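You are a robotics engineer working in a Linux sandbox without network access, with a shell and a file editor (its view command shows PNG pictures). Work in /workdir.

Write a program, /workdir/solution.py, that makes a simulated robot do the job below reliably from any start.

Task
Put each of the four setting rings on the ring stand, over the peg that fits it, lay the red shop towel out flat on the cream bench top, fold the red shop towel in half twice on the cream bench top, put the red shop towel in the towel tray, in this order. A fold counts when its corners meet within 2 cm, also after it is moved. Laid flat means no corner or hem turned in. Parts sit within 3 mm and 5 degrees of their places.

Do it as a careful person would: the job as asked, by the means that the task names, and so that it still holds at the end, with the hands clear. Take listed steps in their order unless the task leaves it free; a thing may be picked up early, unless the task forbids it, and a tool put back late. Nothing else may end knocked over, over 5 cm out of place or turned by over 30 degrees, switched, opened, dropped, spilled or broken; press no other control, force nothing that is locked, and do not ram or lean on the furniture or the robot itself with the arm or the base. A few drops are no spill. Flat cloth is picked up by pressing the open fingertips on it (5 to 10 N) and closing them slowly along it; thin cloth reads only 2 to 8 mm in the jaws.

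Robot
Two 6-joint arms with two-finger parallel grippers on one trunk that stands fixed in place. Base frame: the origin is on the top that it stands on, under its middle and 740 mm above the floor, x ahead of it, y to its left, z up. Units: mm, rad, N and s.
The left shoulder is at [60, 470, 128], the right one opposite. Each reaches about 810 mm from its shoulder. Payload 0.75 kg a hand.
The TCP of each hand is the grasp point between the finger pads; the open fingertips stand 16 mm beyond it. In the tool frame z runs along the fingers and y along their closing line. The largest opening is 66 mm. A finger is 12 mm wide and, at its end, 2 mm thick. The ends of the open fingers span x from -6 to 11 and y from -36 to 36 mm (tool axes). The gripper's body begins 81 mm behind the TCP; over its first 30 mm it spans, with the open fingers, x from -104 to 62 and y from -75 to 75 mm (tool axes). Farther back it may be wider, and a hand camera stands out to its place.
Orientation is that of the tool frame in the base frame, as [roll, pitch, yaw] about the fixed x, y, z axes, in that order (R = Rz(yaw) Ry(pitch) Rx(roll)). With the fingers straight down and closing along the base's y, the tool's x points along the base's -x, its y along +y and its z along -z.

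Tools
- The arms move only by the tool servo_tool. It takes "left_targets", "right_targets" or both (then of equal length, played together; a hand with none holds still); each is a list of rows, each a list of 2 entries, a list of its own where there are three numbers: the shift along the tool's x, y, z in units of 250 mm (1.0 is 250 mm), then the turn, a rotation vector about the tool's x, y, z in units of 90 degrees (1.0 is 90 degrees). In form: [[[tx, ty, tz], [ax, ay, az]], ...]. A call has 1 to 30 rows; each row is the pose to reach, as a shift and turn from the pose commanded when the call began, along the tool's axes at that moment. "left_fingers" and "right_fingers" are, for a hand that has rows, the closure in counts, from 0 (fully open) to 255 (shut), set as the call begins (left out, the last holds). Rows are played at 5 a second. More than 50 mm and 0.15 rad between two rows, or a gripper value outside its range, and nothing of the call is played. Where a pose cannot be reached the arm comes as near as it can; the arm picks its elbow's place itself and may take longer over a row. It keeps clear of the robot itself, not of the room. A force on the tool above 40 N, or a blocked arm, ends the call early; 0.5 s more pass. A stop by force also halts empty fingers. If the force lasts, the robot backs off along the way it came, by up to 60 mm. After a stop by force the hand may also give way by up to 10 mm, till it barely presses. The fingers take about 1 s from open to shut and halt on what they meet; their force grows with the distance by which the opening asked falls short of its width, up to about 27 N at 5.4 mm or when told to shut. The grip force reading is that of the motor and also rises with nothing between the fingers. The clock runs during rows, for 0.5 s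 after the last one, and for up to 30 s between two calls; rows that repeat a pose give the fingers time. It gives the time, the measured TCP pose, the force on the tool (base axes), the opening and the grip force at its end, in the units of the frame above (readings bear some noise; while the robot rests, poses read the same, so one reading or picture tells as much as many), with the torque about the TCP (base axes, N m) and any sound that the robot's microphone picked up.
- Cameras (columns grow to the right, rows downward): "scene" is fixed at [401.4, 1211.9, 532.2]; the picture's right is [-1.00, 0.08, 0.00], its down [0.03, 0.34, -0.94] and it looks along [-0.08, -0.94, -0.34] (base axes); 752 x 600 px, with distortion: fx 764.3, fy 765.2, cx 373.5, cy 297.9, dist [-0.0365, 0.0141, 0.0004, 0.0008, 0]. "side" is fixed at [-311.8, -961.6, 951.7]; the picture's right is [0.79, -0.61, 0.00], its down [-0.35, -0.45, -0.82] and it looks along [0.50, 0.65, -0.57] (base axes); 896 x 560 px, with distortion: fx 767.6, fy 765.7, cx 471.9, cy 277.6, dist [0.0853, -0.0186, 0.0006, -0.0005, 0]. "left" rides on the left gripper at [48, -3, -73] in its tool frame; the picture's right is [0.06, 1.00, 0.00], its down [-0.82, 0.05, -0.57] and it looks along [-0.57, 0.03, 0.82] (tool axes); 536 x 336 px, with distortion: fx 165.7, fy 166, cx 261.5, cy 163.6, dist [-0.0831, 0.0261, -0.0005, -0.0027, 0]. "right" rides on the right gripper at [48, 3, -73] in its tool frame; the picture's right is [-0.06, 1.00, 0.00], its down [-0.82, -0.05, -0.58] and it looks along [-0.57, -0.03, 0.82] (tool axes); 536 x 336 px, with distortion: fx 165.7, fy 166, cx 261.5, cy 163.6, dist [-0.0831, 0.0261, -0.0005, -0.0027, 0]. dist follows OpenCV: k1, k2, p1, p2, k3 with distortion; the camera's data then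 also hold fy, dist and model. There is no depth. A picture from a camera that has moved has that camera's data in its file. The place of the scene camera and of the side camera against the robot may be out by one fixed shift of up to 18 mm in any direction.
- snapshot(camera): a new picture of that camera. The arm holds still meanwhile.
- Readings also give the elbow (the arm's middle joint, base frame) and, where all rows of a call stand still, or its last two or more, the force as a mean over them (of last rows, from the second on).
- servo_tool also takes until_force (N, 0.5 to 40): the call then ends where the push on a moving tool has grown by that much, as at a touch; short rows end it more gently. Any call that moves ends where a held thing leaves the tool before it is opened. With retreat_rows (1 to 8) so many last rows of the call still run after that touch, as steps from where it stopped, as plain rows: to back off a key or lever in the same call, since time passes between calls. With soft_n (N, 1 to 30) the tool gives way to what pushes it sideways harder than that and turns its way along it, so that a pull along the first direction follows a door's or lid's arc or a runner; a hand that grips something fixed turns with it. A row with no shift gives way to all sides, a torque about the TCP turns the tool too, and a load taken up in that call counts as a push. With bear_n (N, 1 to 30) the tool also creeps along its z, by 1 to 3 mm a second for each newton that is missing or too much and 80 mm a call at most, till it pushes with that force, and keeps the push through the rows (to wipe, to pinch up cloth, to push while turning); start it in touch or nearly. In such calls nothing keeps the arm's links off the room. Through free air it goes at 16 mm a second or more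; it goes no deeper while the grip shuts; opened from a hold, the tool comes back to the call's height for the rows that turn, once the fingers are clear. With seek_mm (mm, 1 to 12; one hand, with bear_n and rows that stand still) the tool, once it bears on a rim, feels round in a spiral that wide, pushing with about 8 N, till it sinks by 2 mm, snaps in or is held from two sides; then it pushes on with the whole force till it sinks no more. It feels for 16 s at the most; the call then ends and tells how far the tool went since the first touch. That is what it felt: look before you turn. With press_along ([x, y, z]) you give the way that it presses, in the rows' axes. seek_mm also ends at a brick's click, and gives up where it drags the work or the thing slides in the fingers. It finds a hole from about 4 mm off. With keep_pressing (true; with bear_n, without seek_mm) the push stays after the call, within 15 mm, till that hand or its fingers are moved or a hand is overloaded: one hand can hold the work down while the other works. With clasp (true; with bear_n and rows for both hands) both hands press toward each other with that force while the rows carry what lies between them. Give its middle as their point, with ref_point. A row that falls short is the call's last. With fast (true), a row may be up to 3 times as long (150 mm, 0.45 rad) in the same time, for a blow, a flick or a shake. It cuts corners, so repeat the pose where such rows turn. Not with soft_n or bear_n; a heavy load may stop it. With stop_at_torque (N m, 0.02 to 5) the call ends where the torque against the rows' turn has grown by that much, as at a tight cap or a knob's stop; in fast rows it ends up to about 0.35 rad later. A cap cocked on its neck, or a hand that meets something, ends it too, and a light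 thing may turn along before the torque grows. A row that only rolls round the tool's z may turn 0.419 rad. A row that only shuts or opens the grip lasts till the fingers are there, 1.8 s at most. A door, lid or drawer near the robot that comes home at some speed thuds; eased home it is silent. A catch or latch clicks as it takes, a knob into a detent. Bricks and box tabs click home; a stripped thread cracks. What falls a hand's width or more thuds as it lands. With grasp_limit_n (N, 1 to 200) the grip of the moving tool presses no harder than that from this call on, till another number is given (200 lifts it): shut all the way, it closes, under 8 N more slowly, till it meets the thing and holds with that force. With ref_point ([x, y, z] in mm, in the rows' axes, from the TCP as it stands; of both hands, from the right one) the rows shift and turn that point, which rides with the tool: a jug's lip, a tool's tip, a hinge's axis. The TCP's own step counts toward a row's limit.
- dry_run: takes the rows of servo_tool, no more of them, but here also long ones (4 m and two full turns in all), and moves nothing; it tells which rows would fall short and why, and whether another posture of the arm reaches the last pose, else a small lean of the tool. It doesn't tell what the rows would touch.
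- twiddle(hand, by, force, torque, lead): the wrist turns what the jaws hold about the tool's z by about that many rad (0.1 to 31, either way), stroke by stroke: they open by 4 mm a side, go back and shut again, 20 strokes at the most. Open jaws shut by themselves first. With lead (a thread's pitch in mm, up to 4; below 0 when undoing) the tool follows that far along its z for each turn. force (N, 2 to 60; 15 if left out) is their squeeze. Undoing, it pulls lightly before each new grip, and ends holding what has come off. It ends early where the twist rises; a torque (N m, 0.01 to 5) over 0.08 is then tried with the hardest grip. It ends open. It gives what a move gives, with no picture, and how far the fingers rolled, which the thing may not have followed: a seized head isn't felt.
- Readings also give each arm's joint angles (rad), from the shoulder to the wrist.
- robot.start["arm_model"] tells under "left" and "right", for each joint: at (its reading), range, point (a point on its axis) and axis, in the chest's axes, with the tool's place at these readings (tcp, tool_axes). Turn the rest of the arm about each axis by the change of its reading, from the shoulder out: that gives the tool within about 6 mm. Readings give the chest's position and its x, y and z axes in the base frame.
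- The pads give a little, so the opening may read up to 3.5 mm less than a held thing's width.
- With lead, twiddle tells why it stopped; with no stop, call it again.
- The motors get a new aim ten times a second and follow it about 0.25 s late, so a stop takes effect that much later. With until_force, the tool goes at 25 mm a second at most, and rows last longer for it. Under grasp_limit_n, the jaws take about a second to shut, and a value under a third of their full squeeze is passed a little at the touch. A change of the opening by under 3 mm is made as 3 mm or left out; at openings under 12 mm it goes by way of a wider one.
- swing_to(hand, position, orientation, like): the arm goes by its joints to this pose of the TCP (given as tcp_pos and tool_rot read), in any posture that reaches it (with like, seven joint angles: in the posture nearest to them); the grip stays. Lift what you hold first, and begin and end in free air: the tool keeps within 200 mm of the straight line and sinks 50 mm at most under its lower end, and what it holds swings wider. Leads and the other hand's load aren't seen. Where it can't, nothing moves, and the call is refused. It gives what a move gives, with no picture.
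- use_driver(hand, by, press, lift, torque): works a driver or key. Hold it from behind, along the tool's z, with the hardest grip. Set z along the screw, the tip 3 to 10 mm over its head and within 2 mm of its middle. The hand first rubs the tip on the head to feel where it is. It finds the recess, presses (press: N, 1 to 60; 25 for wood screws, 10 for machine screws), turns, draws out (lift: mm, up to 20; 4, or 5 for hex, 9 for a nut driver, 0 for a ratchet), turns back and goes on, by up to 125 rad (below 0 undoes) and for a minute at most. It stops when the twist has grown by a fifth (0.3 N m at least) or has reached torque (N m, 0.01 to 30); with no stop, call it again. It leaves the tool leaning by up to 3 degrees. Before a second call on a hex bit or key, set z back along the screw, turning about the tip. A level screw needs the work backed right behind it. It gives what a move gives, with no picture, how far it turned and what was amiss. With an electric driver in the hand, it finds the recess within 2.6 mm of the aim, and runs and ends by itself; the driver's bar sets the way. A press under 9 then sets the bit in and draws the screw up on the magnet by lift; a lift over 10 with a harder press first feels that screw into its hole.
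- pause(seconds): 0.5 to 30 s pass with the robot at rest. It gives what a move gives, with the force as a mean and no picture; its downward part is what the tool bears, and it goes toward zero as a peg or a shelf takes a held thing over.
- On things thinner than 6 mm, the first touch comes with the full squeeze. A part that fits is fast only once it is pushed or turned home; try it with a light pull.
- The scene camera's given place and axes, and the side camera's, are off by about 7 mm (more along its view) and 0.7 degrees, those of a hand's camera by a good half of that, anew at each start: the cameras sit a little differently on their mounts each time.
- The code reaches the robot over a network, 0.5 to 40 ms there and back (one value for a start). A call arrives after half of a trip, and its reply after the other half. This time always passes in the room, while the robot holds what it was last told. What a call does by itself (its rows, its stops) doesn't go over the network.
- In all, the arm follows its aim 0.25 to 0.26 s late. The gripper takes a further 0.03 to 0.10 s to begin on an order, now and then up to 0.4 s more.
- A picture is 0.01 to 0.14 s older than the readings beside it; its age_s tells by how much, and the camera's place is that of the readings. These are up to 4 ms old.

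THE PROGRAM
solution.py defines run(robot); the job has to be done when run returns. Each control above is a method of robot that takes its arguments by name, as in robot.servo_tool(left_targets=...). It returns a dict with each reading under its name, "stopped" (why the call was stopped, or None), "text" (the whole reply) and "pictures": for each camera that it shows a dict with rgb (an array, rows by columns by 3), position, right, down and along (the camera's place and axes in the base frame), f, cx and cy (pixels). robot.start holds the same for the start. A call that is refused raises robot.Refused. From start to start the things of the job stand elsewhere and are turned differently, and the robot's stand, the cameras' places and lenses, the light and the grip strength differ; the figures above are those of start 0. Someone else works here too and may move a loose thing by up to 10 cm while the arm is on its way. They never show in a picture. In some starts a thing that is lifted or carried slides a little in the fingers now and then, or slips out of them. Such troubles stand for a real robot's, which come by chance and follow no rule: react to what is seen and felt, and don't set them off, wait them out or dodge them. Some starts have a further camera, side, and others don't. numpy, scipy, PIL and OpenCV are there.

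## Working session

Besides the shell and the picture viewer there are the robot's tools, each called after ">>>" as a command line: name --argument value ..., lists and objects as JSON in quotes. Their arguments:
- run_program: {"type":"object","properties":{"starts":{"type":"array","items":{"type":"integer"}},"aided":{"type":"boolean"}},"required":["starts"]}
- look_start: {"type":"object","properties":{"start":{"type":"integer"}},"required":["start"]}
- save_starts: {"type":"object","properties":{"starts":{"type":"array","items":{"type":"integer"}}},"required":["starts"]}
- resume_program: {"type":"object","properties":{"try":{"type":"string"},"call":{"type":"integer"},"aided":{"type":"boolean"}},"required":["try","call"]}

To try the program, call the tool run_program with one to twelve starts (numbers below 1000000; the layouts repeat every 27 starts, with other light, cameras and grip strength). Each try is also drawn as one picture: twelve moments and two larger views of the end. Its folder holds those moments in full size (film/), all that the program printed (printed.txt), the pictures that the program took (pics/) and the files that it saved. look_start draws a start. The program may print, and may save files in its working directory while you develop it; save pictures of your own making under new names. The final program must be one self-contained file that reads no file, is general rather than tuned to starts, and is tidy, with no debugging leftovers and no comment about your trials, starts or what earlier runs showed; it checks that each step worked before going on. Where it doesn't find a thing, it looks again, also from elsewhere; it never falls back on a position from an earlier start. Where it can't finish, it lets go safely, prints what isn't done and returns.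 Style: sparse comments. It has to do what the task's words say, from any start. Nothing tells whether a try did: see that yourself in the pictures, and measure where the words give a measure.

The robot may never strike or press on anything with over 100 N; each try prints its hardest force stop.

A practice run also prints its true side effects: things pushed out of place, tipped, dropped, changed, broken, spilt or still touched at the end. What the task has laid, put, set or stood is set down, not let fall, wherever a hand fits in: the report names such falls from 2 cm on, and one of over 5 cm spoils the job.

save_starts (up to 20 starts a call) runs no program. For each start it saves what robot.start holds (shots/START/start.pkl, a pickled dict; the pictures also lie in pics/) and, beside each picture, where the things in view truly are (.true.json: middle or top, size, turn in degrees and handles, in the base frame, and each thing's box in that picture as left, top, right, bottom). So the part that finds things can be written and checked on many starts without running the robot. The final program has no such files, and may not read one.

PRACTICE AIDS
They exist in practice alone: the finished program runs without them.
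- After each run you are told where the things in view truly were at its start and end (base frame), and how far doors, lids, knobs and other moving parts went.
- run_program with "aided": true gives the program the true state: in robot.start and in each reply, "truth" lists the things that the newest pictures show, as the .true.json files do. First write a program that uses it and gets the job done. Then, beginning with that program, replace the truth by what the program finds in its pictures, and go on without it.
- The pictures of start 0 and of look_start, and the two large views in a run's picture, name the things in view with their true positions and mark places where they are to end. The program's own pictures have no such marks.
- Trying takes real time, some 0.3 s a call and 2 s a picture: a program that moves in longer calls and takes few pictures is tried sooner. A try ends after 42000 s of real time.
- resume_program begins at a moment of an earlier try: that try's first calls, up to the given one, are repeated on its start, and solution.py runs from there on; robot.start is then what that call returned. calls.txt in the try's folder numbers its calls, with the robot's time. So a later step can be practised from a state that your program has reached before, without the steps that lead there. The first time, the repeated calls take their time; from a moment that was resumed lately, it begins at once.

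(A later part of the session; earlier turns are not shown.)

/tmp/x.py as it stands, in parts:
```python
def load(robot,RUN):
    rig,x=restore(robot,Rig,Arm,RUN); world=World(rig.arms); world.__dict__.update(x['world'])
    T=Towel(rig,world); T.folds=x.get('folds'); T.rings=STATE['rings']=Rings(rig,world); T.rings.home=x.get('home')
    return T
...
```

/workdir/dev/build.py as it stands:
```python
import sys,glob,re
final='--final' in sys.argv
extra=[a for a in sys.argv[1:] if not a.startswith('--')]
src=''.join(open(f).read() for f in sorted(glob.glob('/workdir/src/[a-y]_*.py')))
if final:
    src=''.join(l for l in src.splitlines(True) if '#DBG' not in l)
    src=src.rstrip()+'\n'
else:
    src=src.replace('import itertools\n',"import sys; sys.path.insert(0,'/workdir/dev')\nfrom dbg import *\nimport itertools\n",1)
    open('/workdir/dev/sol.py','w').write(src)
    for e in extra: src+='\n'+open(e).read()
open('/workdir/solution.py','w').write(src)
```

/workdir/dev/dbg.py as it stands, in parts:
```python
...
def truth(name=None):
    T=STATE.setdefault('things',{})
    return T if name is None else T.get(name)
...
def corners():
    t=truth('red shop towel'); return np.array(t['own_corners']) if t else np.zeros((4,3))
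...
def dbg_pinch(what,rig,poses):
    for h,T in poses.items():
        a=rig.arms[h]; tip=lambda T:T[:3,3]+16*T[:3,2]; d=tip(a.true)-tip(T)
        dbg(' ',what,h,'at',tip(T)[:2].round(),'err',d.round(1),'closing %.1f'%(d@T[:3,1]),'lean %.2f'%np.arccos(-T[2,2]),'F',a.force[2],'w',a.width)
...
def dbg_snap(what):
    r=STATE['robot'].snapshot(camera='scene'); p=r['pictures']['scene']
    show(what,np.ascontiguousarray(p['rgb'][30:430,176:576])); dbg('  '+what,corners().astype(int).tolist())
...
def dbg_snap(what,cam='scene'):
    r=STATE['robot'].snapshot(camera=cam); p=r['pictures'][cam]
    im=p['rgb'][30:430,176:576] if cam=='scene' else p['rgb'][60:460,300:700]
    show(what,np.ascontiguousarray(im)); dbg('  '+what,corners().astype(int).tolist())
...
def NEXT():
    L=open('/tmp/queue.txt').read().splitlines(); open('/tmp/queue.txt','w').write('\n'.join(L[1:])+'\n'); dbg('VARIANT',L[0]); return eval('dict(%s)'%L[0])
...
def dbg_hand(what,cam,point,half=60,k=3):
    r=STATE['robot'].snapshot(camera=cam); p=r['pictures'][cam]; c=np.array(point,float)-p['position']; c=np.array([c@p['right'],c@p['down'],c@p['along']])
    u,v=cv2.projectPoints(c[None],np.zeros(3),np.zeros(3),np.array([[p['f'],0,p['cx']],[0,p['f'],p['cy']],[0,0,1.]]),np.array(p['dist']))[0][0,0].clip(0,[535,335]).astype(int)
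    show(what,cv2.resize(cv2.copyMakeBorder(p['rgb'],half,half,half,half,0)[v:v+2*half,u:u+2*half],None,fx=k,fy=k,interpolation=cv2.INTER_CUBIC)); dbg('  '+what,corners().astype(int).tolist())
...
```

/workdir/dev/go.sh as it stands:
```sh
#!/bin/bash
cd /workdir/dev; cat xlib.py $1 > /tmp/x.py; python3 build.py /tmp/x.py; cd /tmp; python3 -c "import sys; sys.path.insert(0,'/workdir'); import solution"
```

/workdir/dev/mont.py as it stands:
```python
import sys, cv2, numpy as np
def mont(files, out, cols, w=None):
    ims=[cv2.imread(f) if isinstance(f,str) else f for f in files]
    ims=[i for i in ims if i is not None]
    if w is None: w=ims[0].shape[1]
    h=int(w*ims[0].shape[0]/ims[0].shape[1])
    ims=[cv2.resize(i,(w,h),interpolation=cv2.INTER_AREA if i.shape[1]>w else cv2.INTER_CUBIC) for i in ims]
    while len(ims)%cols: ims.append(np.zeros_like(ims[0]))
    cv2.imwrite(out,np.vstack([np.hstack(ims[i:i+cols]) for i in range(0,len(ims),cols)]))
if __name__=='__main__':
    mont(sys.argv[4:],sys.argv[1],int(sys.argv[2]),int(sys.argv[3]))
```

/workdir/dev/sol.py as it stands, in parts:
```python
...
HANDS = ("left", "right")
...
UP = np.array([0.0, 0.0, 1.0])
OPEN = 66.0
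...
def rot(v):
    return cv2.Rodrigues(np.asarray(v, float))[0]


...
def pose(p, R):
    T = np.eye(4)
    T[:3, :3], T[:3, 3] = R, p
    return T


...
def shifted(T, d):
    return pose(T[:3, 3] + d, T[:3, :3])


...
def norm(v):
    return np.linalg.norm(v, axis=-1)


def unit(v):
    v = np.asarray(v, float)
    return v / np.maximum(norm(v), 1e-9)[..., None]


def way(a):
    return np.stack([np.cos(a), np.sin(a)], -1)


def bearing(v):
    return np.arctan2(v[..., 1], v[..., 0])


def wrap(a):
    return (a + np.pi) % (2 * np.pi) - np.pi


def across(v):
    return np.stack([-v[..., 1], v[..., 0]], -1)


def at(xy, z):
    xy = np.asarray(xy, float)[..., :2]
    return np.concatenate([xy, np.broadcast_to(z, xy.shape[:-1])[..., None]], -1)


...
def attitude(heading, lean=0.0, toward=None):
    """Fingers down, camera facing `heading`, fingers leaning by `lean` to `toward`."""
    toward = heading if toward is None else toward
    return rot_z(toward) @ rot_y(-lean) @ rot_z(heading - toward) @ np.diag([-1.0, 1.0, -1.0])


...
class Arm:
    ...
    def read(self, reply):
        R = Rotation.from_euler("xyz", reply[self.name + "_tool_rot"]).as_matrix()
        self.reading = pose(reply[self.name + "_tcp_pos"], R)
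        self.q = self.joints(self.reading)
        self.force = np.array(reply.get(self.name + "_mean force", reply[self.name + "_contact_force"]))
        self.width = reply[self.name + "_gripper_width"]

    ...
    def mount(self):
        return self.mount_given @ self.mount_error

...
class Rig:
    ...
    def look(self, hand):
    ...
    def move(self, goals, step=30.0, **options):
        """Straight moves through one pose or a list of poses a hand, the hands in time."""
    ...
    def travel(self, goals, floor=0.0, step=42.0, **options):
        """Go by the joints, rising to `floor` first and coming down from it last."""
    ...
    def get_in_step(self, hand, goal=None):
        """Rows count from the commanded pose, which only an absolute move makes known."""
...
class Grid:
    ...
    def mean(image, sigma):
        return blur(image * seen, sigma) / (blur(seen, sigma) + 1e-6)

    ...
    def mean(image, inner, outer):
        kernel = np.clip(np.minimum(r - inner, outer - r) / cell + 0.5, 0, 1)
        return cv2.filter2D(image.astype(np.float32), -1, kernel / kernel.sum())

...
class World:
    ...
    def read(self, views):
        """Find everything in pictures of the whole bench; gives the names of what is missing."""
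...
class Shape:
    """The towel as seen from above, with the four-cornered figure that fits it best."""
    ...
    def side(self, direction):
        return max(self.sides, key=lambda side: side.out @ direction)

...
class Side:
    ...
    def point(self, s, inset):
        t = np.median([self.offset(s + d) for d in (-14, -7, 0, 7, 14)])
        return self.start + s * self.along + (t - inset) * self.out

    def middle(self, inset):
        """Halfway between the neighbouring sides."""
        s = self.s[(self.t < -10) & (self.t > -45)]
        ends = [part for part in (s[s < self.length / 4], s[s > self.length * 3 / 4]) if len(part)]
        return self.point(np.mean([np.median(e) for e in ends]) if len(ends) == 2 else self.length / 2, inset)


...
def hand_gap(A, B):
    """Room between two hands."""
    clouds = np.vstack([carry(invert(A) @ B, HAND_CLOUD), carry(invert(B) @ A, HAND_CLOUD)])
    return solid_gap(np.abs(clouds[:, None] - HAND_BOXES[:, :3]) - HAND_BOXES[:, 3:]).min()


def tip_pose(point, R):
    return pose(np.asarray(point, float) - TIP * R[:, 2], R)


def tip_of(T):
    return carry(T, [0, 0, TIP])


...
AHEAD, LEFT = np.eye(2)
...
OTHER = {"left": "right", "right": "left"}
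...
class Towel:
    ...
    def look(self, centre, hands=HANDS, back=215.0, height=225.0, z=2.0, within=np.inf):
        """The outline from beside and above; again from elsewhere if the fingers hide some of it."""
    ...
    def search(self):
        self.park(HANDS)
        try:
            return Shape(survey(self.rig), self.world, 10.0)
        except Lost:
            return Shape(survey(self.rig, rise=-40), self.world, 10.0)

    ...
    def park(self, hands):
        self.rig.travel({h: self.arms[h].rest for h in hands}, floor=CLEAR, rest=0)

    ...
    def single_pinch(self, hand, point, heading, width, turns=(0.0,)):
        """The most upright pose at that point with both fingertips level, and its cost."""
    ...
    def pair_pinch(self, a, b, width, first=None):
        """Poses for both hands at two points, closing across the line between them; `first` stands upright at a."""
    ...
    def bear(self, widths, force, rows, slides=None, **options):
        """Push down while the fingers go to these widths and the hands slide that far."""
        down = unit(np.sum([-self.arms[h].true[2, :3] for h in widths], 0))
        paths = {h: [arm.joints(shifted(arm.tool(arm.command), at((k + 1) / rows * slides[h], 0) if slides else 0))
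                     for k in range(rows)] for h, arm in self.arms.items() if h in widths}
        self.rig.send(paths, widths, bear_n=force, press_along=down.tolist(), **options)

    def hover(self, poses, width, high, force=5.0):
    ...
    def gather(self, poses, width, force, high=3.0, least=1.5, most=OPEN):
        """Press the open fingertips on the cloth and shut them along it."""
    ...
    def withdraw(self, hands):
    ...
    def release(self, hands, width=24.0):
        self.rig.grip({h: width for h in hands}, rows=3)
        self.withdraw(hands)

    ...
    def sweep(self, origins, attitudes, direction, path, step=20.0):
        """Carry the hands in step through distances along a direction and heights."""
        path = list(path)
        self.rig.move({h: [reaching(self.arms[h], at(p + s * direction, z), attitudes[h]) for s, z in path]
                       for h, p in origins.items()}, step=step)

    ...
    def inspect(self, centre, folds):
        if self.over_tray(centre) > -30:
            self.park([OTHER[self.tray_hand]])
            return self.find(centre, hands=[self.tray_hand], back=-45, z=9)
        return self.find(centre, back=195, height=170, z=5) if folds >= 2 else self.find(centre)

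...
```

View /tmp/m.png

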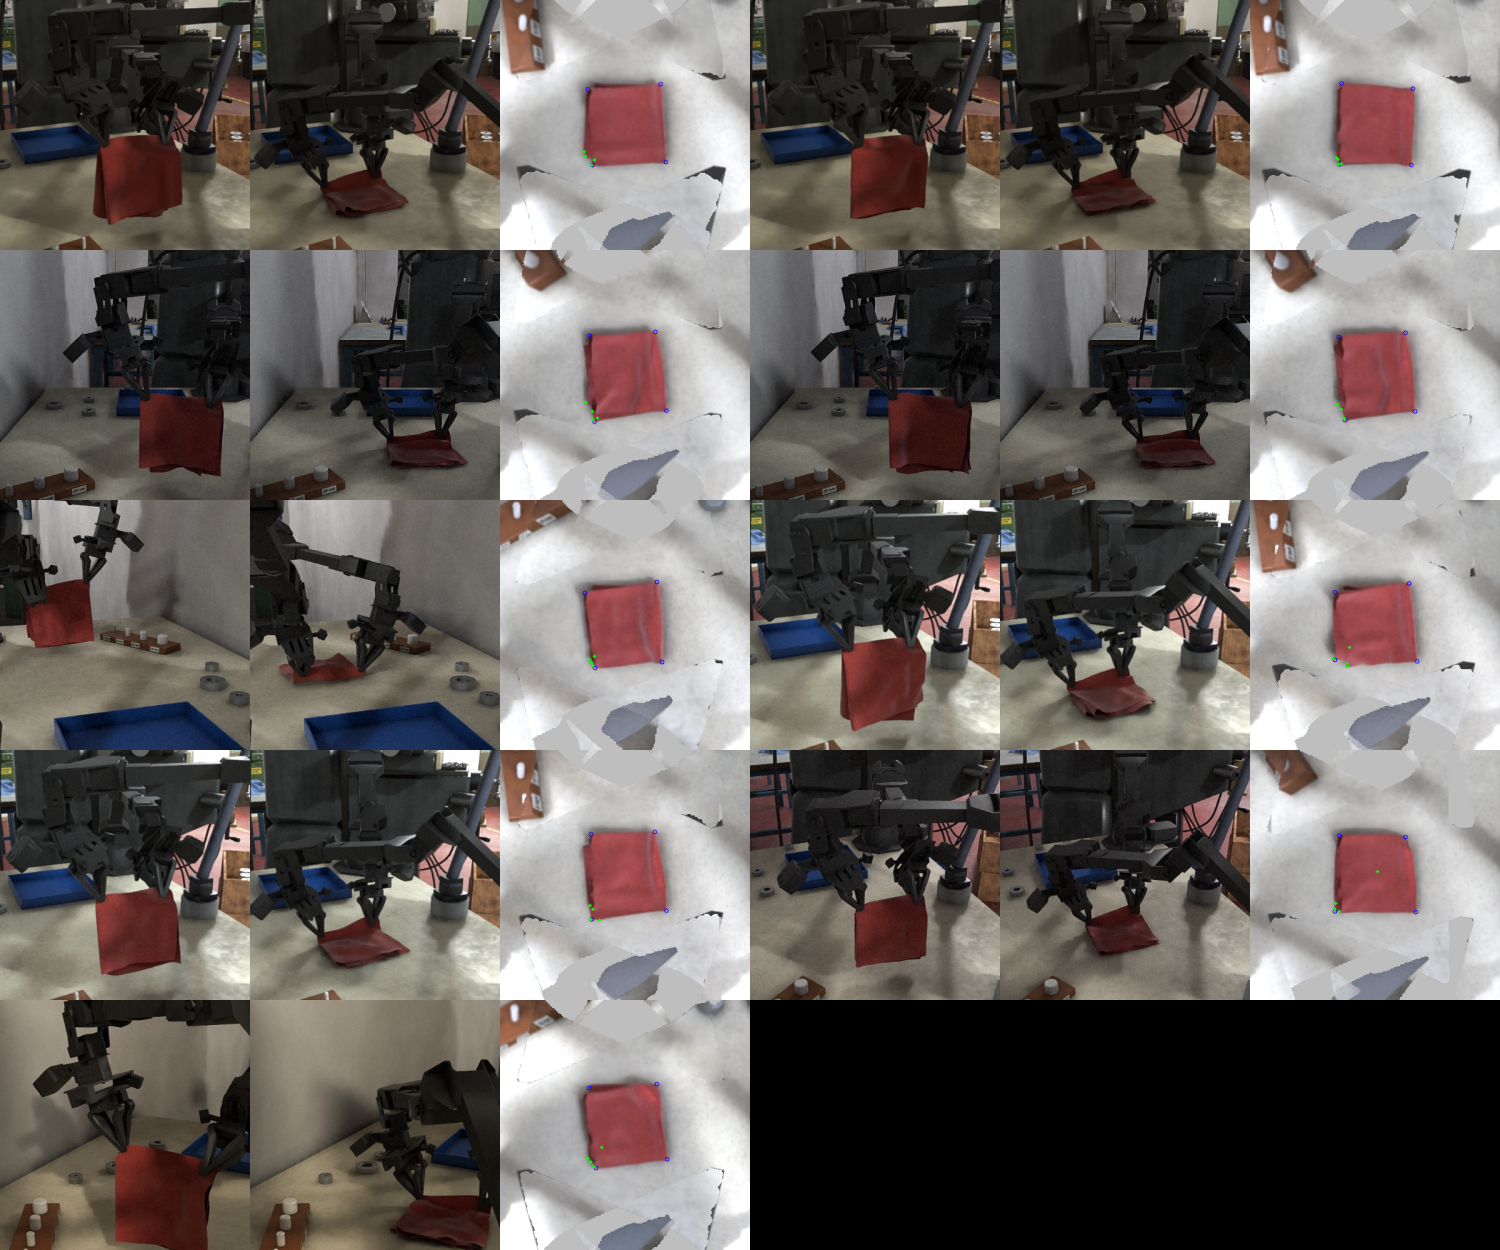

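```bash
cd /workdir && cat dev/x_m1.py dev/q.py dev/r.sh; grep -l "classic\|mode='c'" runs/*/log.txt | head; grep -h "STACK \(before\|raised\)" runs/12[89]_*/log.txt | awk '{print $4,$5,$6,$8,$10}' | grep -B1 raised | grep -v '^--' | paste - - | cut -d' ' -f4-
```

```text
def I(v): return str(np.round(v).astype(int).tolist()).replace(' ','')
def stack(tag,o,d,cam='right'):
    STATE['robot'].snapshot(camera=cam); C=corners()[o]; a=C[:,:2]@d; b=C[:,:2]@across(d)
    dbg('RESULT',tag,'long',I(a.mean()-a),'side',I(b-b.mean()),'z',I(C[:,2]),'MAX %.0f'%norm(C[:,None,:2]-C[:,:2]).max())
def peek(T,p,tag,hd=0.75,h='right',up=45):
    arm=T.arms[h]; back=arm.true
    eye=p-np.array([75,12]); R=attitude(hd,0.55); G=pose(at(eye,0)-R@arm.mount[:3,3],R); G=shifted(G,(22-tip_of(G)[2])*UP)
    T.rig.move({h:[shifted(back,up*UP),shifted(G,30*UP),G]},step=30); dbg_hand(tag,h,at(p,8),55,4)
    T.rig.move({h:[shifted(G,30*UP),shifted(back,up*UP)]},step=30)
def run0(robot):
    v=NEXT(); T=load(robot,v.pop('ck')); o=v['o']; rig=T.rig; NIP.update(v.get('nip',{}))
    shape=Shape([rig.look(h) for h in HANDS],T.world)
    hand, edge, crease = T.tray_hand, shape.side(-AHEAD), shape.side(AHEAD)
    direction = unit(edge.point(edge.length - 25, 0) - edge.point(25, 0))
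    inward, near = across(direction), edge.middle(NIP['near']) - NIP['b2'] * direction
    ends = near, near + inward * ((crease.middle(NIP['far']) - near) @ inward)
    poses=T.pair_pinch(*ends,60,hand); H=lambda s:[dict(l='left',r='right')[c] for c in s]
    W=lambda:[a.width for a in T.arms.values()]; dz=0
    for op,*a in v['ops']:
        if op=='hover': T.hover(poses,np.array(a[:2]),4,a[2])
        elif op=='bear': T.bear({h:a[1] if a[1] is not None else T.arms[h].width for h in H(a[0])},a[2],a[3],**(a[4] if len(a)>4 else {}))
        elif op=='step':
            for h in H(a[0]): rig.get_in_step(h,shifted(poses[h],a[1]*UP))
        elif op=='z': rig.move({h:shifted(poses[h],a[1]*UP+at(inward*(a[2] if len(a)>2 else 0),0)) for h in H(a[0])},step=8)
        elif op=='grip': rig.grip({h:a[1] for h in H(a[0])},rows=2,**(a[2] if len(a)>2 else {}))
        elif op=='peek': peek(T,edge.middle(0),'peek')
        elif op=='?': stack('  %s %s z%.0f'%(a[0],W(),tip_of(T.arms[hand].true)[2]),o,direction)
        elif op=='hang':
            attitudes = {h: P[:3, :3] for h, P in poses.items()}; shift = (T.place[1] - near[1]) * LEFT
            starts = {h: tip_of(P)[:2] + shift - 205 * direction for h, P in poses.items()}
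            rig.move({h: T.lift_route(h, starts, 170, attitudes[h]) for h in poses}, step=25); stack('  hang %s'%W(),o,direction,'scene')
        elif op=='rise':
            attitudes = {h: P[:3, :3] for h, P in poses.items()}; shift = (T.place[1] - near[1]) * LEFT
            pts={h:tip_of(P)[:2]+(a[1]*inward if h!=hand else 0) for h,P in poses.items()}
            starts = {h: p + shift - 205 * direction for h, p in pts.items()}; Z=lambda h,z:z+(a[0] if h!=hand else 0)
            rig.move({h:[reaching(T.arms[h],at(p,Z(h,z)),attitudes[h]) for z in (40,100,165)] for h,p in pts.items()},step=16); rig.pause(0.7); stack('  up %s'%W(),o,direction,'scene'); dbg_snap('up'); dbg_hand('upc','right',corners().mean(0),80,3)
            rig.move({h:reaching(T.arms[h],at(p,Z(h,165)),attitudes[h]) for h,p in starts.items()},step=25); rig.pause(0.7); stack('  hang %s'%W(),o,direction,'scene'); dbg_snap('hang')
            dbg('RESULT   hands',[I(tip_of(x.true)) for x in T.arms.values()],I(corners().mean(0)))
        elif op=='lay':
            t,dz=a; P=SECOND_DRAPE
            T.lay_down(starts,attitudes,direction,{hand:[(s,z,k*t/0.85) for s,z,k in P],OTHER[hand]:[(s,z+dz*(z>30),0.0) for s,z,_ in P]}); stack('F2 released',o,direction)
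        elif op=='see': s=T.inspect(shape.centre + shift - 70 * direction,2); dbg_stage(T,'step2',s)
def seq(Wf=48,Wn=60,up=30,F=6,t=0.85,dz=8,**nip):
    return "ck=%r,o=%r,nip=%r,ops=%r"%(CK,O,nip,[('hover',Wf,Wn,6),('z','r',12),('bear','l',None,7,8),('bear','l',0,7,2),('step','l',14),('z','l',up),('z','r',5),('bear','r',None,F,8),('bear','r',0,F,2),('?','shut'),('step','r',14),('hang',),('lay',t,dz)])
def dbl(W=42,W2=44,F=7,F2=8,t=0.7,up=16,**nip):
    return "ck=%r,o=%r,nip=%r,ops=%r"%(CK,O,nip,[('hover',W+2,W,6),('bear','lr',None,F,8),('bear','lr',0,F,2),('?','shut'),('step','lr',up),('grip','lr',W2),('z','lr',6),('bear','lr',None,F2,8),('bear','lr',0,F2,2),('?','again'),('step','lr',14),('hang',),('lay',t,0)])
def one(W=46,F=7,t=0.7,dz=0,pull=0,re=None,**nip):
    return "ck=%r,o=%r,nip=%r,ops=%r"%(CK,O,nip,[('hover',W+2,W,6),('bear','lr',None,F,8),('bear','lr',0,F,2),('?','shut'),('step','lr',14)]+([('z','lr',re[0]),('grip','r',re[1]),('z','r',re[2]),('grip','r',0),('?','again')] if re else [])+[('rise',dz,pull),('lay',t,dz)])
CK,O='079_start40/ck_276',[1,2,3,0]
import sys
open('/tmp/queue.txt','w').write('\n'.join(eval(sys.argv[1]))+'\n')
#!/bin/bash
cd /workdir; date; for d in $(ls -d runs/* | tail -$1); do echo @${d:5:3}; grep -hE "RESULT|CRASH|Error|Trouble|TROUBLE|STAGE" $d/log.txt | grep -v before | sed 's/^\[\([0-9]*\) [0-9]*s\] RESULT//' | cut -c1-150; done
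[-160,-149,155,154] [-4,0,6,-2]	raised [4.1, 3.8] [-142,-130,138,134] [0,4,0,-3]
[-159,-156,159,157] [-6,-1,7,1]	raised [3.1, 3.3] [-139,-137,140,137] [-6,-3,5,3]
[-160,-156,160,156] [0,8,-1,-7]	raised [3.2, 3.6] [-140,-137,140,137] [-6,1,5,0]
[-158,-155,157,155] [0,1,3,-4]	raised [3.2, 3.2] [-138,-136,139,135] [2,1,1,-4]
[-156,-159,156,160] [-4,0,5,-1]	raised [2.9, 2.9] [-136,-140,136,139] [-7,-6,9,5]
[-160,-153,158,156] [-1,1,4,-3]	raised [3.8, 2.9] [-138,-134,138,134] [-3,-1,5,-1]
[-155,-157,156,155] [-5,-2,5,3]	raised [3.6, 6.4] [-136,-139,138,137] [-8,-6,8,6]
[-156,-159,157,158] [-4,-3,4,2]	raised [4.4, 4.0] [-136,-140,138,138] [0,0,0,0]
[-153,-160,151,162] [-5,4,-4,5]	raised [3.4, 3.8] [-127,-138,131,133] [-12,-4,5,11]
[-155,-155,154,157] [-4,-1,9,-4]	raised [3.4, 2.3] [-136,-141,137,140] [-6,-2,11,-2]
[-155,-157,155,157] [3,4,-2,-6]	raised [3.4, 5.3] [-136,-139,136,138] [1,1,1,-2]
[-159,-155,157,157] [-3,3,3,-3]	raised [3.4, 2.3] [-139,-149,148,140] [-4,7,3,-7]
[-154,-157,157,155] [-2,2,1,0]	raised [3.1, 6.5] [-136,-138,138,136] [-4,-3,4,4]
[-153,-160,157,155] [-1,-3,4,0]	raised [3.4, 3.0] [-132,-137,135,134] [-12,-17,16,13]
[-158,-155,157,156] [-4,-1,5,0]	raised [3.4, 3.0] [-135,-133,135,133] [-16,-13,16,12]
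[-153,-159,152,159] [-2,5,0,-2]	raised [4.3, 2.9] [-133,-140,134,139] [-1,5,-2,-2]
[-157,-156,158,154] [-1,7,-4,-3]	raised [3.8, 2.6] [-137,-146,145,138] [2,14,-8,-8]
[-156,-158,155,159] [-7,2,4,0]	raised [4.6, 3.2] [-133,-140,135,138] [-17,-10,13,13]
[-159,-158,157,159] [-3,2,4,-3]	raised [2.9, 3.7] [-140,-140,139,141] [-7,-4,8,4]
[-156,-159,156,159] [-2,3,2,-3]	raised [2.7, 2.9] [-136,-139,136,139] [1,2,-1,-3]
```

```bash
cd /workdir && cat > dev/rot2.py <<'E'
import sys,re,glob,numpy as np
for d in sorted(sum([glob.glob('runs/%s_*'%a) for a in sys.argv[1:]],[])):
    on=False
    for l in open(d+'/log.txt').read().splitlines():
        if 'STACK' in l:
            s=np.array(eval(re.search(r'side (\S+)',l)[1])); r=(s[0]+s[1]-s[2]-s[3])/4; g=np.abs(eval(re.search(r'long (\S+)',l)[1])).mean()
        if 'STACK before' in l: on=True; r0,g0=r,g; o={'left':[],'right':[]}
        elif 'STACK raised' in l: on=False; print(d[-3:],'rot %5.1f gath %2d'%(r-r0,g0-g),'L',*o['left'],'| R',*o['right'])
        elif on and re.search('hover|pressed|shut',l):
            h=l.split()[3]; e=np.array(re.search(r'err \[(.*?)\]',l)[1].split(),float)
            if 'hover' in l: o[h].append(re.sub(r'[ .]+',' ',re.search(r'at \[(.*?)\]',l)[1]).strip()+' l'+re.search(r'lean 0(\S+)',l)[1][:2])
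            o[h].append('%.0f/%.1f'%(e[1],e[2]))
            if 'shut' in l: o[h].append('w'+l.split()[-1][:3])
E
python3 dev/rot2.py 128 129
```

```text
122 rot   3.8 gath 18 L 359 40 l.3 1/3.6 1/2.6 0/2.6 w4.1 | R 231 39 l.0 -1/3.4 -0/1.6 -0/1.5 w3.8
123 rot  -0.5 gath 19 L 360 39 l.3 1/3.8 0/2.4 -0/2.3 w3.1 | R 235 38 l.0 1/2.2 1/2.2 0/2.3 w5.3
124 rot  -6.5 gath 19 L 361 36 l.3 1/3.5 1/3.1 0/3.2 w3.6 | R 234 37 l.0 -1/3.6 -0/3.0 -0/3.1 w3.6
124 rot   1.0 gath 19 L 360 39 l.3 1/3.1 0/2.9 -0/3.0 w3.2 | R 234 38 l.0 -0/3.3 0/3.1 1/3.2 w3.2
125 rot  -4.8 gath 20 L 359 57 l.3 1/3.3 1/2.5 0/3.1 w2.9 | R 234 57 l.0 -0/2.8 0/2.3 -0/2.3 w2.9
125 rot  -1.8 gath 20 L 360 55 l.3 1/2.6 1/2.4 0/2.4 w3.8 | R 234 55 l.0 -1/2.7 -1/2.3 -1/2.2 w5.2
127 rot  -3.2 gath 18 L 357 38 l.3 1/2.0 1/2.0 0/2.3 w4.0 | R 232 37 l.0 -1/3.9 -0/1.9 -0/1.8 w6.4
127 rot   3.2 gath 19 L 359 39 l.3 0/3.0 1/2.0 -2/2.0 w6.4 | R 232 38 l.0 -1/3.8 -1/1.9 -2/1.9 w4.0
128 rot  -7.5 gath 24 L 367 39 l.3 1/3.6 1/2.6 1/2.8 w3.8 | R 239 43 l.0 -1/4.1 0/3.7 0/3.6 w4.0
130 rot  -1.8 gath 16 L 359 37 l.3 1/2.6 1/2.5 0/2.6 w6.5 | R 232 37 l.0 -1/3.6 -0/2.8 -1/2.8 w5.7
130 rot  -3.0 gath 18 L 358 38 l.3 1/3.2 2/2.8 2/3.0 w6.8 | R 231 38 l.0 -2/3.5 -0/2.8 -1/2.8 w5.3
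145 rot   1.8 gath 13 L 362 40 l.3 1/2.8 1/2.6 -0/2.4 w3.8 | R 234 38 l.0 -2/3.3 -1/2.7 -1/2.7 w2.3
145 rot  -3.5 gath 18 L 359 45 l.3 1/3.1 1/2.6 -0/2.3 w3.1 | R 233 41 l.0 -1/3.2 -0/2.5 -0/2.4 w6.7
148 rot -12.5 gath 21 L 359 44 l.3 1/3.4 0/2.5 -0/2.5 w3.4 | R 234 39 l.0 -2/4.3 -0/2.8 -3/2.9 w3.0
148 rot -11.8 gath 22 L 359 44 l.3 2/3.7 1/2.7 2/2.5 w3.4 | R 232 41 l.0 -1/3.5 0/2.9 -0/2.8 w3.1
156 rot   0.8 gath 19 L 361 41 l.3 1/3.2 1/2.4 -0/1.9 w4.5 | R 234 39 l.0 -2/3.8 0/3.0 -1/2.7 w4.5
172 rot   4.8 gath 14 L 359 39 l.3 0/3.6 1/3.2 -1/3.0 w3.8 | R 236 38 l.0 -1/2.7 -0/1.6 -1/1.5 w2.6
172 rot -11.0 gath 20 L 362 44 l.3 1/3.5 1/3.1 1/2.9 w4.9 | R 234 41 l.0 -2/2.6 0/1.6 1/1.6 w3.2
175 rot  -5.2 gath 18 L 361 41 l.3 2/2.9 2/2.7 1/2.5 w2.9 | R 233 40 l.0 -1/3.8 0/2.7 -0/2.8 w3.7
183 rot   1.2 gath 20 L 362 42 l.3 1/2.9 1/2.7 -1/2.6 w2.9 | R 234 39 l.0 -1/3.7 1/2.6 -1/2.8 w3.1
```

```bash
cd /workdir && cat > dev/x_g1.py <<'E'
def run0(robot):
    v=NEXT(); T=load(robot,v.pop('ck')); rig=T.rig
    shape=Shape([rig.look(h) for h in HANDS],T.world)
    for off,p in zip(v.get('offs',[0,-48,48,-96,96]),v['V']):
        q=dict(W2=48,Wn=46,F=7,far=10,near=21,mode='both'); q.update(p)
        hand, edge, crease = T.tray_hand, shape.side(-AHEAD), shape.side(AHEAD); other=OTHER[hand]
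        d = unit(edge.point(edge.length - 25, 0) - edge.point(25, 0))
        inward, near = across(d), edge.point(edge.length/2+off,q['near'])
        ends = near, near + inward * ((crease.point(crease.length/2-off,q['far']) - near) @ inward)
        poses=T.pair_pinch(*ends,q['W2'],hand); W={hand:q['Wn'],other:q['W2']}; F=q['F']
        C0=corners(); o=np.lexsort((C0[:,2],C0[:,1]>near[1])); C0=C0[o,:2]-near
        T.hover(poses,np.array([W[h] for h in HANDS]),4,7); T.bear(W,F,8)
        if q['mode']=='both': T.bear({h:0 for h in HANDS},F,2)
        elif q['mode']=='near': T.bear({hand:0,other:W[other]},F,2); T.bear({h:0 for h in HANDS},F,2)
        for h in poses: rig.get_in_step(h,shifted(poses[h],14*UP))
        STATE['robot'].snapshot(camera='right'); C=corners()[o,:2]-near; g=norm(C0)-norm(C)
        dbg('RESULT',p,'rot %.1f'%(155*wrap(bearing(C)-bearing(C0)).mean()),'g',I(g),[a.width for a in T.arms.values()])
        rig.move({h:shifted(P,6*UP) for h,P in poses.items()},step=8); T.bear({h:0 for h in HANDS},6,5); T.bear({h:W[h]+6 for h in HANDS},6,4); T.withdraw(HANDS)
        shape=T.look(shape.centre)
E
bash dev/go.sh x_g1.py; cat > /tmp/queue.txt <<'E'
ck='129_start148/ck_227',V=[dict(F=12),dict(mode='near'),dict(W2=60),dict(far=22),{}]
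ck='129_start148/ck_227',V=[dict(mode='near'),dict(W2=60),dict(far=22),{},dict(F=12)]
ck='129_start148/ck_227',V=[dict(W2=60),dict(far=22),{},dict(F=12),dict(mode='near')]
ck='129_start148/ck_227',V=[dict(far=22),{},dict(F=12),dict(mode='near'),dict(W2=60)]
E
ls runs/129_start148/ck_22*
```

```text
runs/129_start148/ck_227.pkl
```

>>> resume_program --try "129_start148" --call 227 --aided true

```text
start 148: the program ran to its end; ended at 442 s after 79 calls; force stops 0; side effects: none; picture: runs/130_start148/film.png
truly, at the start (base frame, mm): ring stand middle [579.0, 304.0, 21.0], turned -146.0 degrees; tiny setting ring middle [404.0, -546.0, 8.0], turned -106.0 degrees; small setting ring middle [540.0, -369.0, 8.0], turned -37.0 degrees; middle setting ring middle [526.0, -223.0, 8.0], turned -151.0 degrees; large setting ring middle [652.0, -296.0, 8.0], turned -109.0 degrees; red shop towel middle [265.0, 337.0, 17.0], its own corners [[238.0, 333.0, 1.0], [201.0, 272.0, 7.0], [188.0, 291.0, 29.0], [381.0, 425.0, 1.0]], 24% lying open; cream bench top top [335.0, 30.0, 0.0], turned -90.0 degrees; towel tray top [320.0, -320.0, 4.0], turned -90.0 degrees; towel tray middle [320.0, -320.0, 15.0], turned -90.0 degrees
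truly, at the end (base frame, mm): ring stand middle [579.0, 304.0, 21.0], turned -146.0 degrees; tiny setting ring middle [404.0, -546.0, 8.0], turned -106.0 degrees; small setting ring middle [540.0, -369.0, 8.0], turned -37.0 degrees; middle setting ring middle [526.0, -223.0, 8.0], turned -151.0 degrees; large setting ring middle [652.0, -296.0, 8.0], turned -109.0 degrees; red shop towel middle [288.0, 33.0, 4.0], its own corners [[198.0, 159.0, 3.0], [222.0, -102.0, 14.0], [220.0, -120.0, 1.0], [202.0, 153.0, 1.0]], 48% lying open; cream bench top top [335.0, 30.0, 0.0], turned -90.0 degrees; towel tray top [320.0, -320.0, 4.0], turned -90.0 degrees; towel tray middle [320.0, -320.0, 15.0], turned -90.0 degrees
crash
```

```bash
cd /workdir && bash dev/r.sh 1
```

```text
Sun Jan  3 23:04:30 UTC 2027
@130
 {'F': 12} rot -6.7 g [19,18,15,18] [3.1, 3.1]
 {'mode': 'near'} rot 0.8 g [7,15,17,6] [3.6, 3.0]
 {'W2': 60} rot -16.0 g [18,22,5,6] [2.9, 3.4]
 {'far': 22} rot -6.8 g [1,1,21,-9] [3.6, 2.5]
[306 442s] CRASH Traceback (most recent call last):
TypeError: object of type 'NoneType' has no len()
```

```bash
cd /workdir && for f in $(grep -l "('grip', 'lr'" runs/*/log.txt); do echo $f; grep -h VARIANT $f | sed 's/.*nip=//' | tr -d " '" | cut -c1-200; grep -hE "RESULT|CRASH" $f | sed 's/^\[\([0-9]*\) [0-9]*s\] RESULT//'; done
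```

```text
runs/123_start40/log.txt
{near:24,b2:1},ops=[(hover,44,42,6),(bear,lr,None,7,8),(bear,lr,0,7,2),(?,shut),(step,lr,16),(grip,lr,44),(z,lr,6),(bear,lr,None,8,8),(bear,lr,0,8,2),(?,again),(step,lr,14),(hang,),(lay,0.7,0)]
   shut [3.3, 4.8] z3 long [-140,-142,140,141] side [-6,-1,5,2] z [1,1,1,3] MAX 283
   again [4.2, 6.3] z3 long [-122,-127,124,125] side [-12,-8,10,9] z [1,1,1,3] MAX 254
   hang [3.6, 3.6] long [-17,-15,7,26] side [19,-2,-6,-12] z [38,36,47,59] MAX 53
 F2 released long [-9,5,5,0] side [17,-1,-5,-11] z [2,1,3,4] MAX 29
runs/124_start40/log.txt
{near:24,b2:1},ops=[(hover,44,42,6),(bear,lr,None,7,8),(bear,lr,0,7,2),(?,shut),(step,lr,16),(grip,lr,30),(z,lr,6),(bear,lr,None,10,8),(bear,lr,0,10,2),(?,again),(step,lr,14),(hang,),(lay,0.5,0)]
   shut [3.3, 5.4] z3 long [-139,-141,140,141] side [-5,-1,4,2] z [1,1,1,3] MAX 282
   again [2.4, 2.7] z3 long [-130,-134,143,122] side [-6,-2,11,-4] z [1,1,2,2] MAX 278
   hang [2.4, 2.4] long [-9,-8,12,6] side [11,9,4,-23] z [24,17,26,57] MAX 37
 F2 released long [-1,9,10,-17] side [13,8,4,-25] z [1,3,9,1] MAX 42
runs/125_start40/log.txt
{near:24,b2:1},ops=[(hover,36,34,6),(bear,lr,None,10,8),(bear,lr,0,10,2),(?,shut),(step,lr,16),(grip,lr,40),(z,lr,6),(bear,lr,None,12,8),(bear,lr,0,12,2),(?,again),(step,lr,14),(hang,),(lay,0.5,0)]
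   shut [3.3, 3.6] z3 long [-141,-142,141,142] side [-6,-1,5,2] z [1,1,1,3] MAX 284
   again [3.9, 4.2] z3 long [-128,-129,130,126] side [1,2,0,-4] z [2,1,2,3] MAX 259
   hang [3.9, 3.6] long [-8,-7,0,14] side [11,8,-3,-16] z [21,17,28,45] MAX 35
 F2 released long [-21,-12,-3,37] side [8,6,3,-18] z [1,1,1,2] MAX 64
```

```bash
cd /workdir && cat > dev/x_g2.py <<'E'
def stack(tag,o,d):
    STATE['robot'].snapshot(camera='right'); C=corners()[o]; a=C[:,:2]@d; b=C[:,:2]@across(d)
    dbg('RESULT',tag,'long',I(a.mean()-a),'side',I(b-b.mean()),'z',I(C[:,2]),'MAX %.0f'%norm(C[:,None,:2]-C[:,:2]).max(),'top',truth('red shop towel')['top_z'])
def peek(T,p,tag,hd=-0.9,h='left',dist=95):
    arm=T.arms[h]; back=arm.true
    eye=p-dist*way(hd); R=attitude(hd,0.6); G=pose(at(eye,0)-R@arm.mount[:3,3],R); G=shifted(G,(32-tip_of(G)[2])*UP)
    T.rig.travel({h:G},floor=90,widths={h:OPEN}); dbg_hand(tag,h,at(p-[0,30],8),80,3)
    T.rig.travel({h:back},floor=90)
def squeegee(T,s,inset=22,F=1,w=24,start=50,P=10):
    crease,edge=s.side(-LEFT),s.side(-AHEAD); d=edge.along; inward=across(d)
    pin=crease.point(35,14); a=edge.point(edge.length-start,inset)
    poses={'left':tip_pose(at(a,0),attitude(bearing(d),0.7)),'right':tip_pose(at(pin,0),attitude(bearing(-d),0.6))}
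    dbg('RESULT gap',hand_gap(*poses.values()))
    T.hover(poses,np.array([w,50]),14,3); T.bear({'right':50},P,8,keep_pressing=True); T.bear({'left':w},F,6); dbg_pinch('sq0',T.rig,poses); dbg_snap('sq')
    T.bear({'left':w},F,16,{'left':-d*(edge.length-start+5)}); dbg_pinch('sq1',T.rig,poses); T.withdraw(HANDS)
def settle(T,s,h=70,far=120):
    hand,crease=T.tray_hand,s.side(-LEFT); T.park([OTHER[hand]])
    P=T.single_pinch(hand,crease.middle(3),bearing(crease.along),28)[1]; first=tip_of(P)[:2]
    T.gather({hand: tip_pose(at(first, 0), rot(0.25 * at(crease.along, 0)) @ P[:3, :3])}, 28, 7, 6)
    T.sweep({hand:first},{hand:P[:3,:3]},crease.out,[(10,h),(far/2,h*0.8),(far,14)],14); T.release([hand])
def run0(robot):
    v=NEXT(); ck=v.pop('ck'); T=load(robot,ck); rig=T.rig
    s=Shape([rig.look(h) for h in HANDS],T.world,5); d=-LEFT; o=v.get('o',[0,1,2,3]); stack('start',o,d)
    for op,p in v['ops']:
        if op=='peek': peek(T,s.side(-AHEAD).point(20,0),'peek',**p); continue
        globals()[op](T,s,**p); stack('%s %s'%(op,p),o,d); s=T.inspect(corners()[:,:2].mean(0)+[75,-75],2)
E
bash dev/go.sh x_g2.py; cat > /tmp/queue.txt <<'E'
ck='129_start183/ck_256',ops=[('peek',{}),('squeegee',{}),('peek',{})]
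ck='129_start183/ck_256',ops=[('settle',{}),('peek',{})]
E
```

```text
(no output)
```

>>> resume_program --try "129_start183" --call 256 --aided true

```text
start 183: the program ran to its end; ended at 414 s after 25 calls; force stops 0; side effects: none; picture: runs/131_start183/film.png
truly, at the start (base frame, mm): ring stand middle [521.0, 284.0, 21.0], turned -60.0 degrees; tiny setting ring middle [607.0, 20.0, 8.0], turned -121.0 degrees; small setting ring middle [561.0, -173.0, 8.0], turned 176.0 degrees; middle setting ring middle [539.0, -287.0, 8.0], turned 64.0 degrees; large setting ring middle [554.0, -81.0, 8.0], turned -105.0 degrees; red shop towel middle [285.0, 348.0, 17.0], its own corners [[265.0, 345.0, 1.0], [212.0, 300.0, 18.0], [229.0, 296.0, 18.0], [356.0, 419.0, 1.0]], 26% lying open; cream bench top top [335.0, 30.0, 0.0], turned -90.0 degrees; towel tray top [320.0, -320.0, 4.0], turned -90.0 degrees; towel tray middle [320.0, -320.0, 15.0], turned -90.0 degrees
truly, at the end (base frame, mm): ring stand middle [521.0, 284.0, 21.0], turned -60.0 degrees; tiny setting ring middle [607.0, 20.0, 8.0], turned -121.0 degrees; small setting ring middle [561.0, -173.0, 8.0], turned 176.0 degrees; middle setting ring middle [539.0, -287.0, 8.0], turned 64.0 degrees; large setting ring middle [554.0, -81.0, 8.0], turned -105.0 degrees; red shop towel middle [289.0, 92.0, 5.0], its own corners [[193.0, 145.0, 4.0], [238.0, 134.0, 1.0], [213.0, 159.0, 3.0], [205.0, 153.0, 4.0]], 28% lying open; cream bench top top [335.0, 30.0, 0.0], turned -90.0 degrees; towel tray top [320.0, -320.0, 4.0], turned -90.0 degrees; towel tray middle [320.0, -320.0, 15.0], turned -90.0 degrees
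```

>>> resume_program --try "129_start183" --call 256 --aided true

```text
start 183: the program ran to its end; ended at 407 s after 19 calls; force stops 0; side effects: none; picture: runs/132_start183/film.png
truly, at the start (base frame, mm): ring stand middle [521.0, 284.0, 21.0], turned -60.0 degrees; tiny setting ring middle [607.0, 20.0, 8.0], turned -121.0 degrees; small setting ring middle [561.0, -173.0, 8.0], turned 176.0 degrees; middle setting ring middle [539.0, -287.0, 8.0], turned 64.0 degrees; large setting ring middle [554.0, -81.0, 8.0], turned -105.0 degrees; red shop towel middle [285.0, 348.0, 17.0], its own corners [[265.0, 345.0, 1.0], [212.0, 300.0, 18.0], [229.0, 296.0, 18.0], [356.0, 419.0, 1.0]], 26% lying open; cream bench top top [335.0, 30.0, 0.0], turned -90.0 degrees; towel tray top [320.0, -320.0, 4.0], turned -90.0 degrees; towel tray middle [320.0, -320.0, 15.0], turned -90.0 degrees
truly, at the end (base frame, mm): ring stand middle [521.0, 284.0, 21.0], turned -60.0 degrees; tiny setting ring middle [607.0, 20.0, 8.0], turned -121.0 degrees; small setting ring middle [561.0, -173.0, 8.0], turned 176.0 degrees; middle setting ring middle [539.0, -287.0, 8.0], turned 64.0 degrees; large setting ring middle [554.0, -81.0, 8.0], turned -105.0 degrees; red shop towel middle [314.0, -39.0, 5.0], its own corners [[222.0, 20.0, 5.0], [263.0, 5.0, 1.0], [238.0, 32.0, 3.0], [232.0, 27.0, 5.0]], 27% lying open; cream bench top top [335.0, 30.0, 0.0], turned -90.0 degrees; towel tray top [320.0, -320.0, 4.0], turned -90.0 degrees; towel tray middle [320.0, -320.0, 15.0], turned -90.0 degrees
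```

```bash
cd /workdir && bash dev/r.sh 2; grep -h " sq[01] " runs/131*/log.txt; python3 dev/mont.py /tmp/m.png 4 380 runs/13[12]*/*_{peek,sq}.png
```

```text
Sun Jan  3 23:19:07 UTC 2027
@131
 start long [0,-17,11,6] side [-17,23,0,-7] z [5,1,3,5] MAX 43 top 29.00
 gap -13.13
 squeegee {} long [-3,-14,11,5] side [-19,26,1,-7] z [4,1,3,4] MAX 46 top 31.00
@132
 start long [0,-17,11,6] side [-17,23,0,-7] z [5,1,3,5] MAX 43 top 29.00
 settle {} long [-1,-16,11,6] side [-17,24,-1,-7] z [5,1,3,5] MAX 44 top 31.00
[267 394s]   sq0 left at [238.  56.] err [-0.1 -0.9 11.3] closing -0.2 lean 0.70 F 1.80 w 23.90
[267 394s]   sq0 right at [255.  21.] err [1.4 5.8 8.9] closing -2.1 lean 0.60 F 11.88 w 49.70
[269 398s]   sq1 left at [238.  56.] err [-11.7  97.8   9.9] closing -0.4 lean 0.70 F 2.40 w 23.90
[269 398s]   sq1 right at [255.  21.] err [1.1 6.8 8.9] closing -1.8 lean 0.60 F 11.90 w 49.30
```

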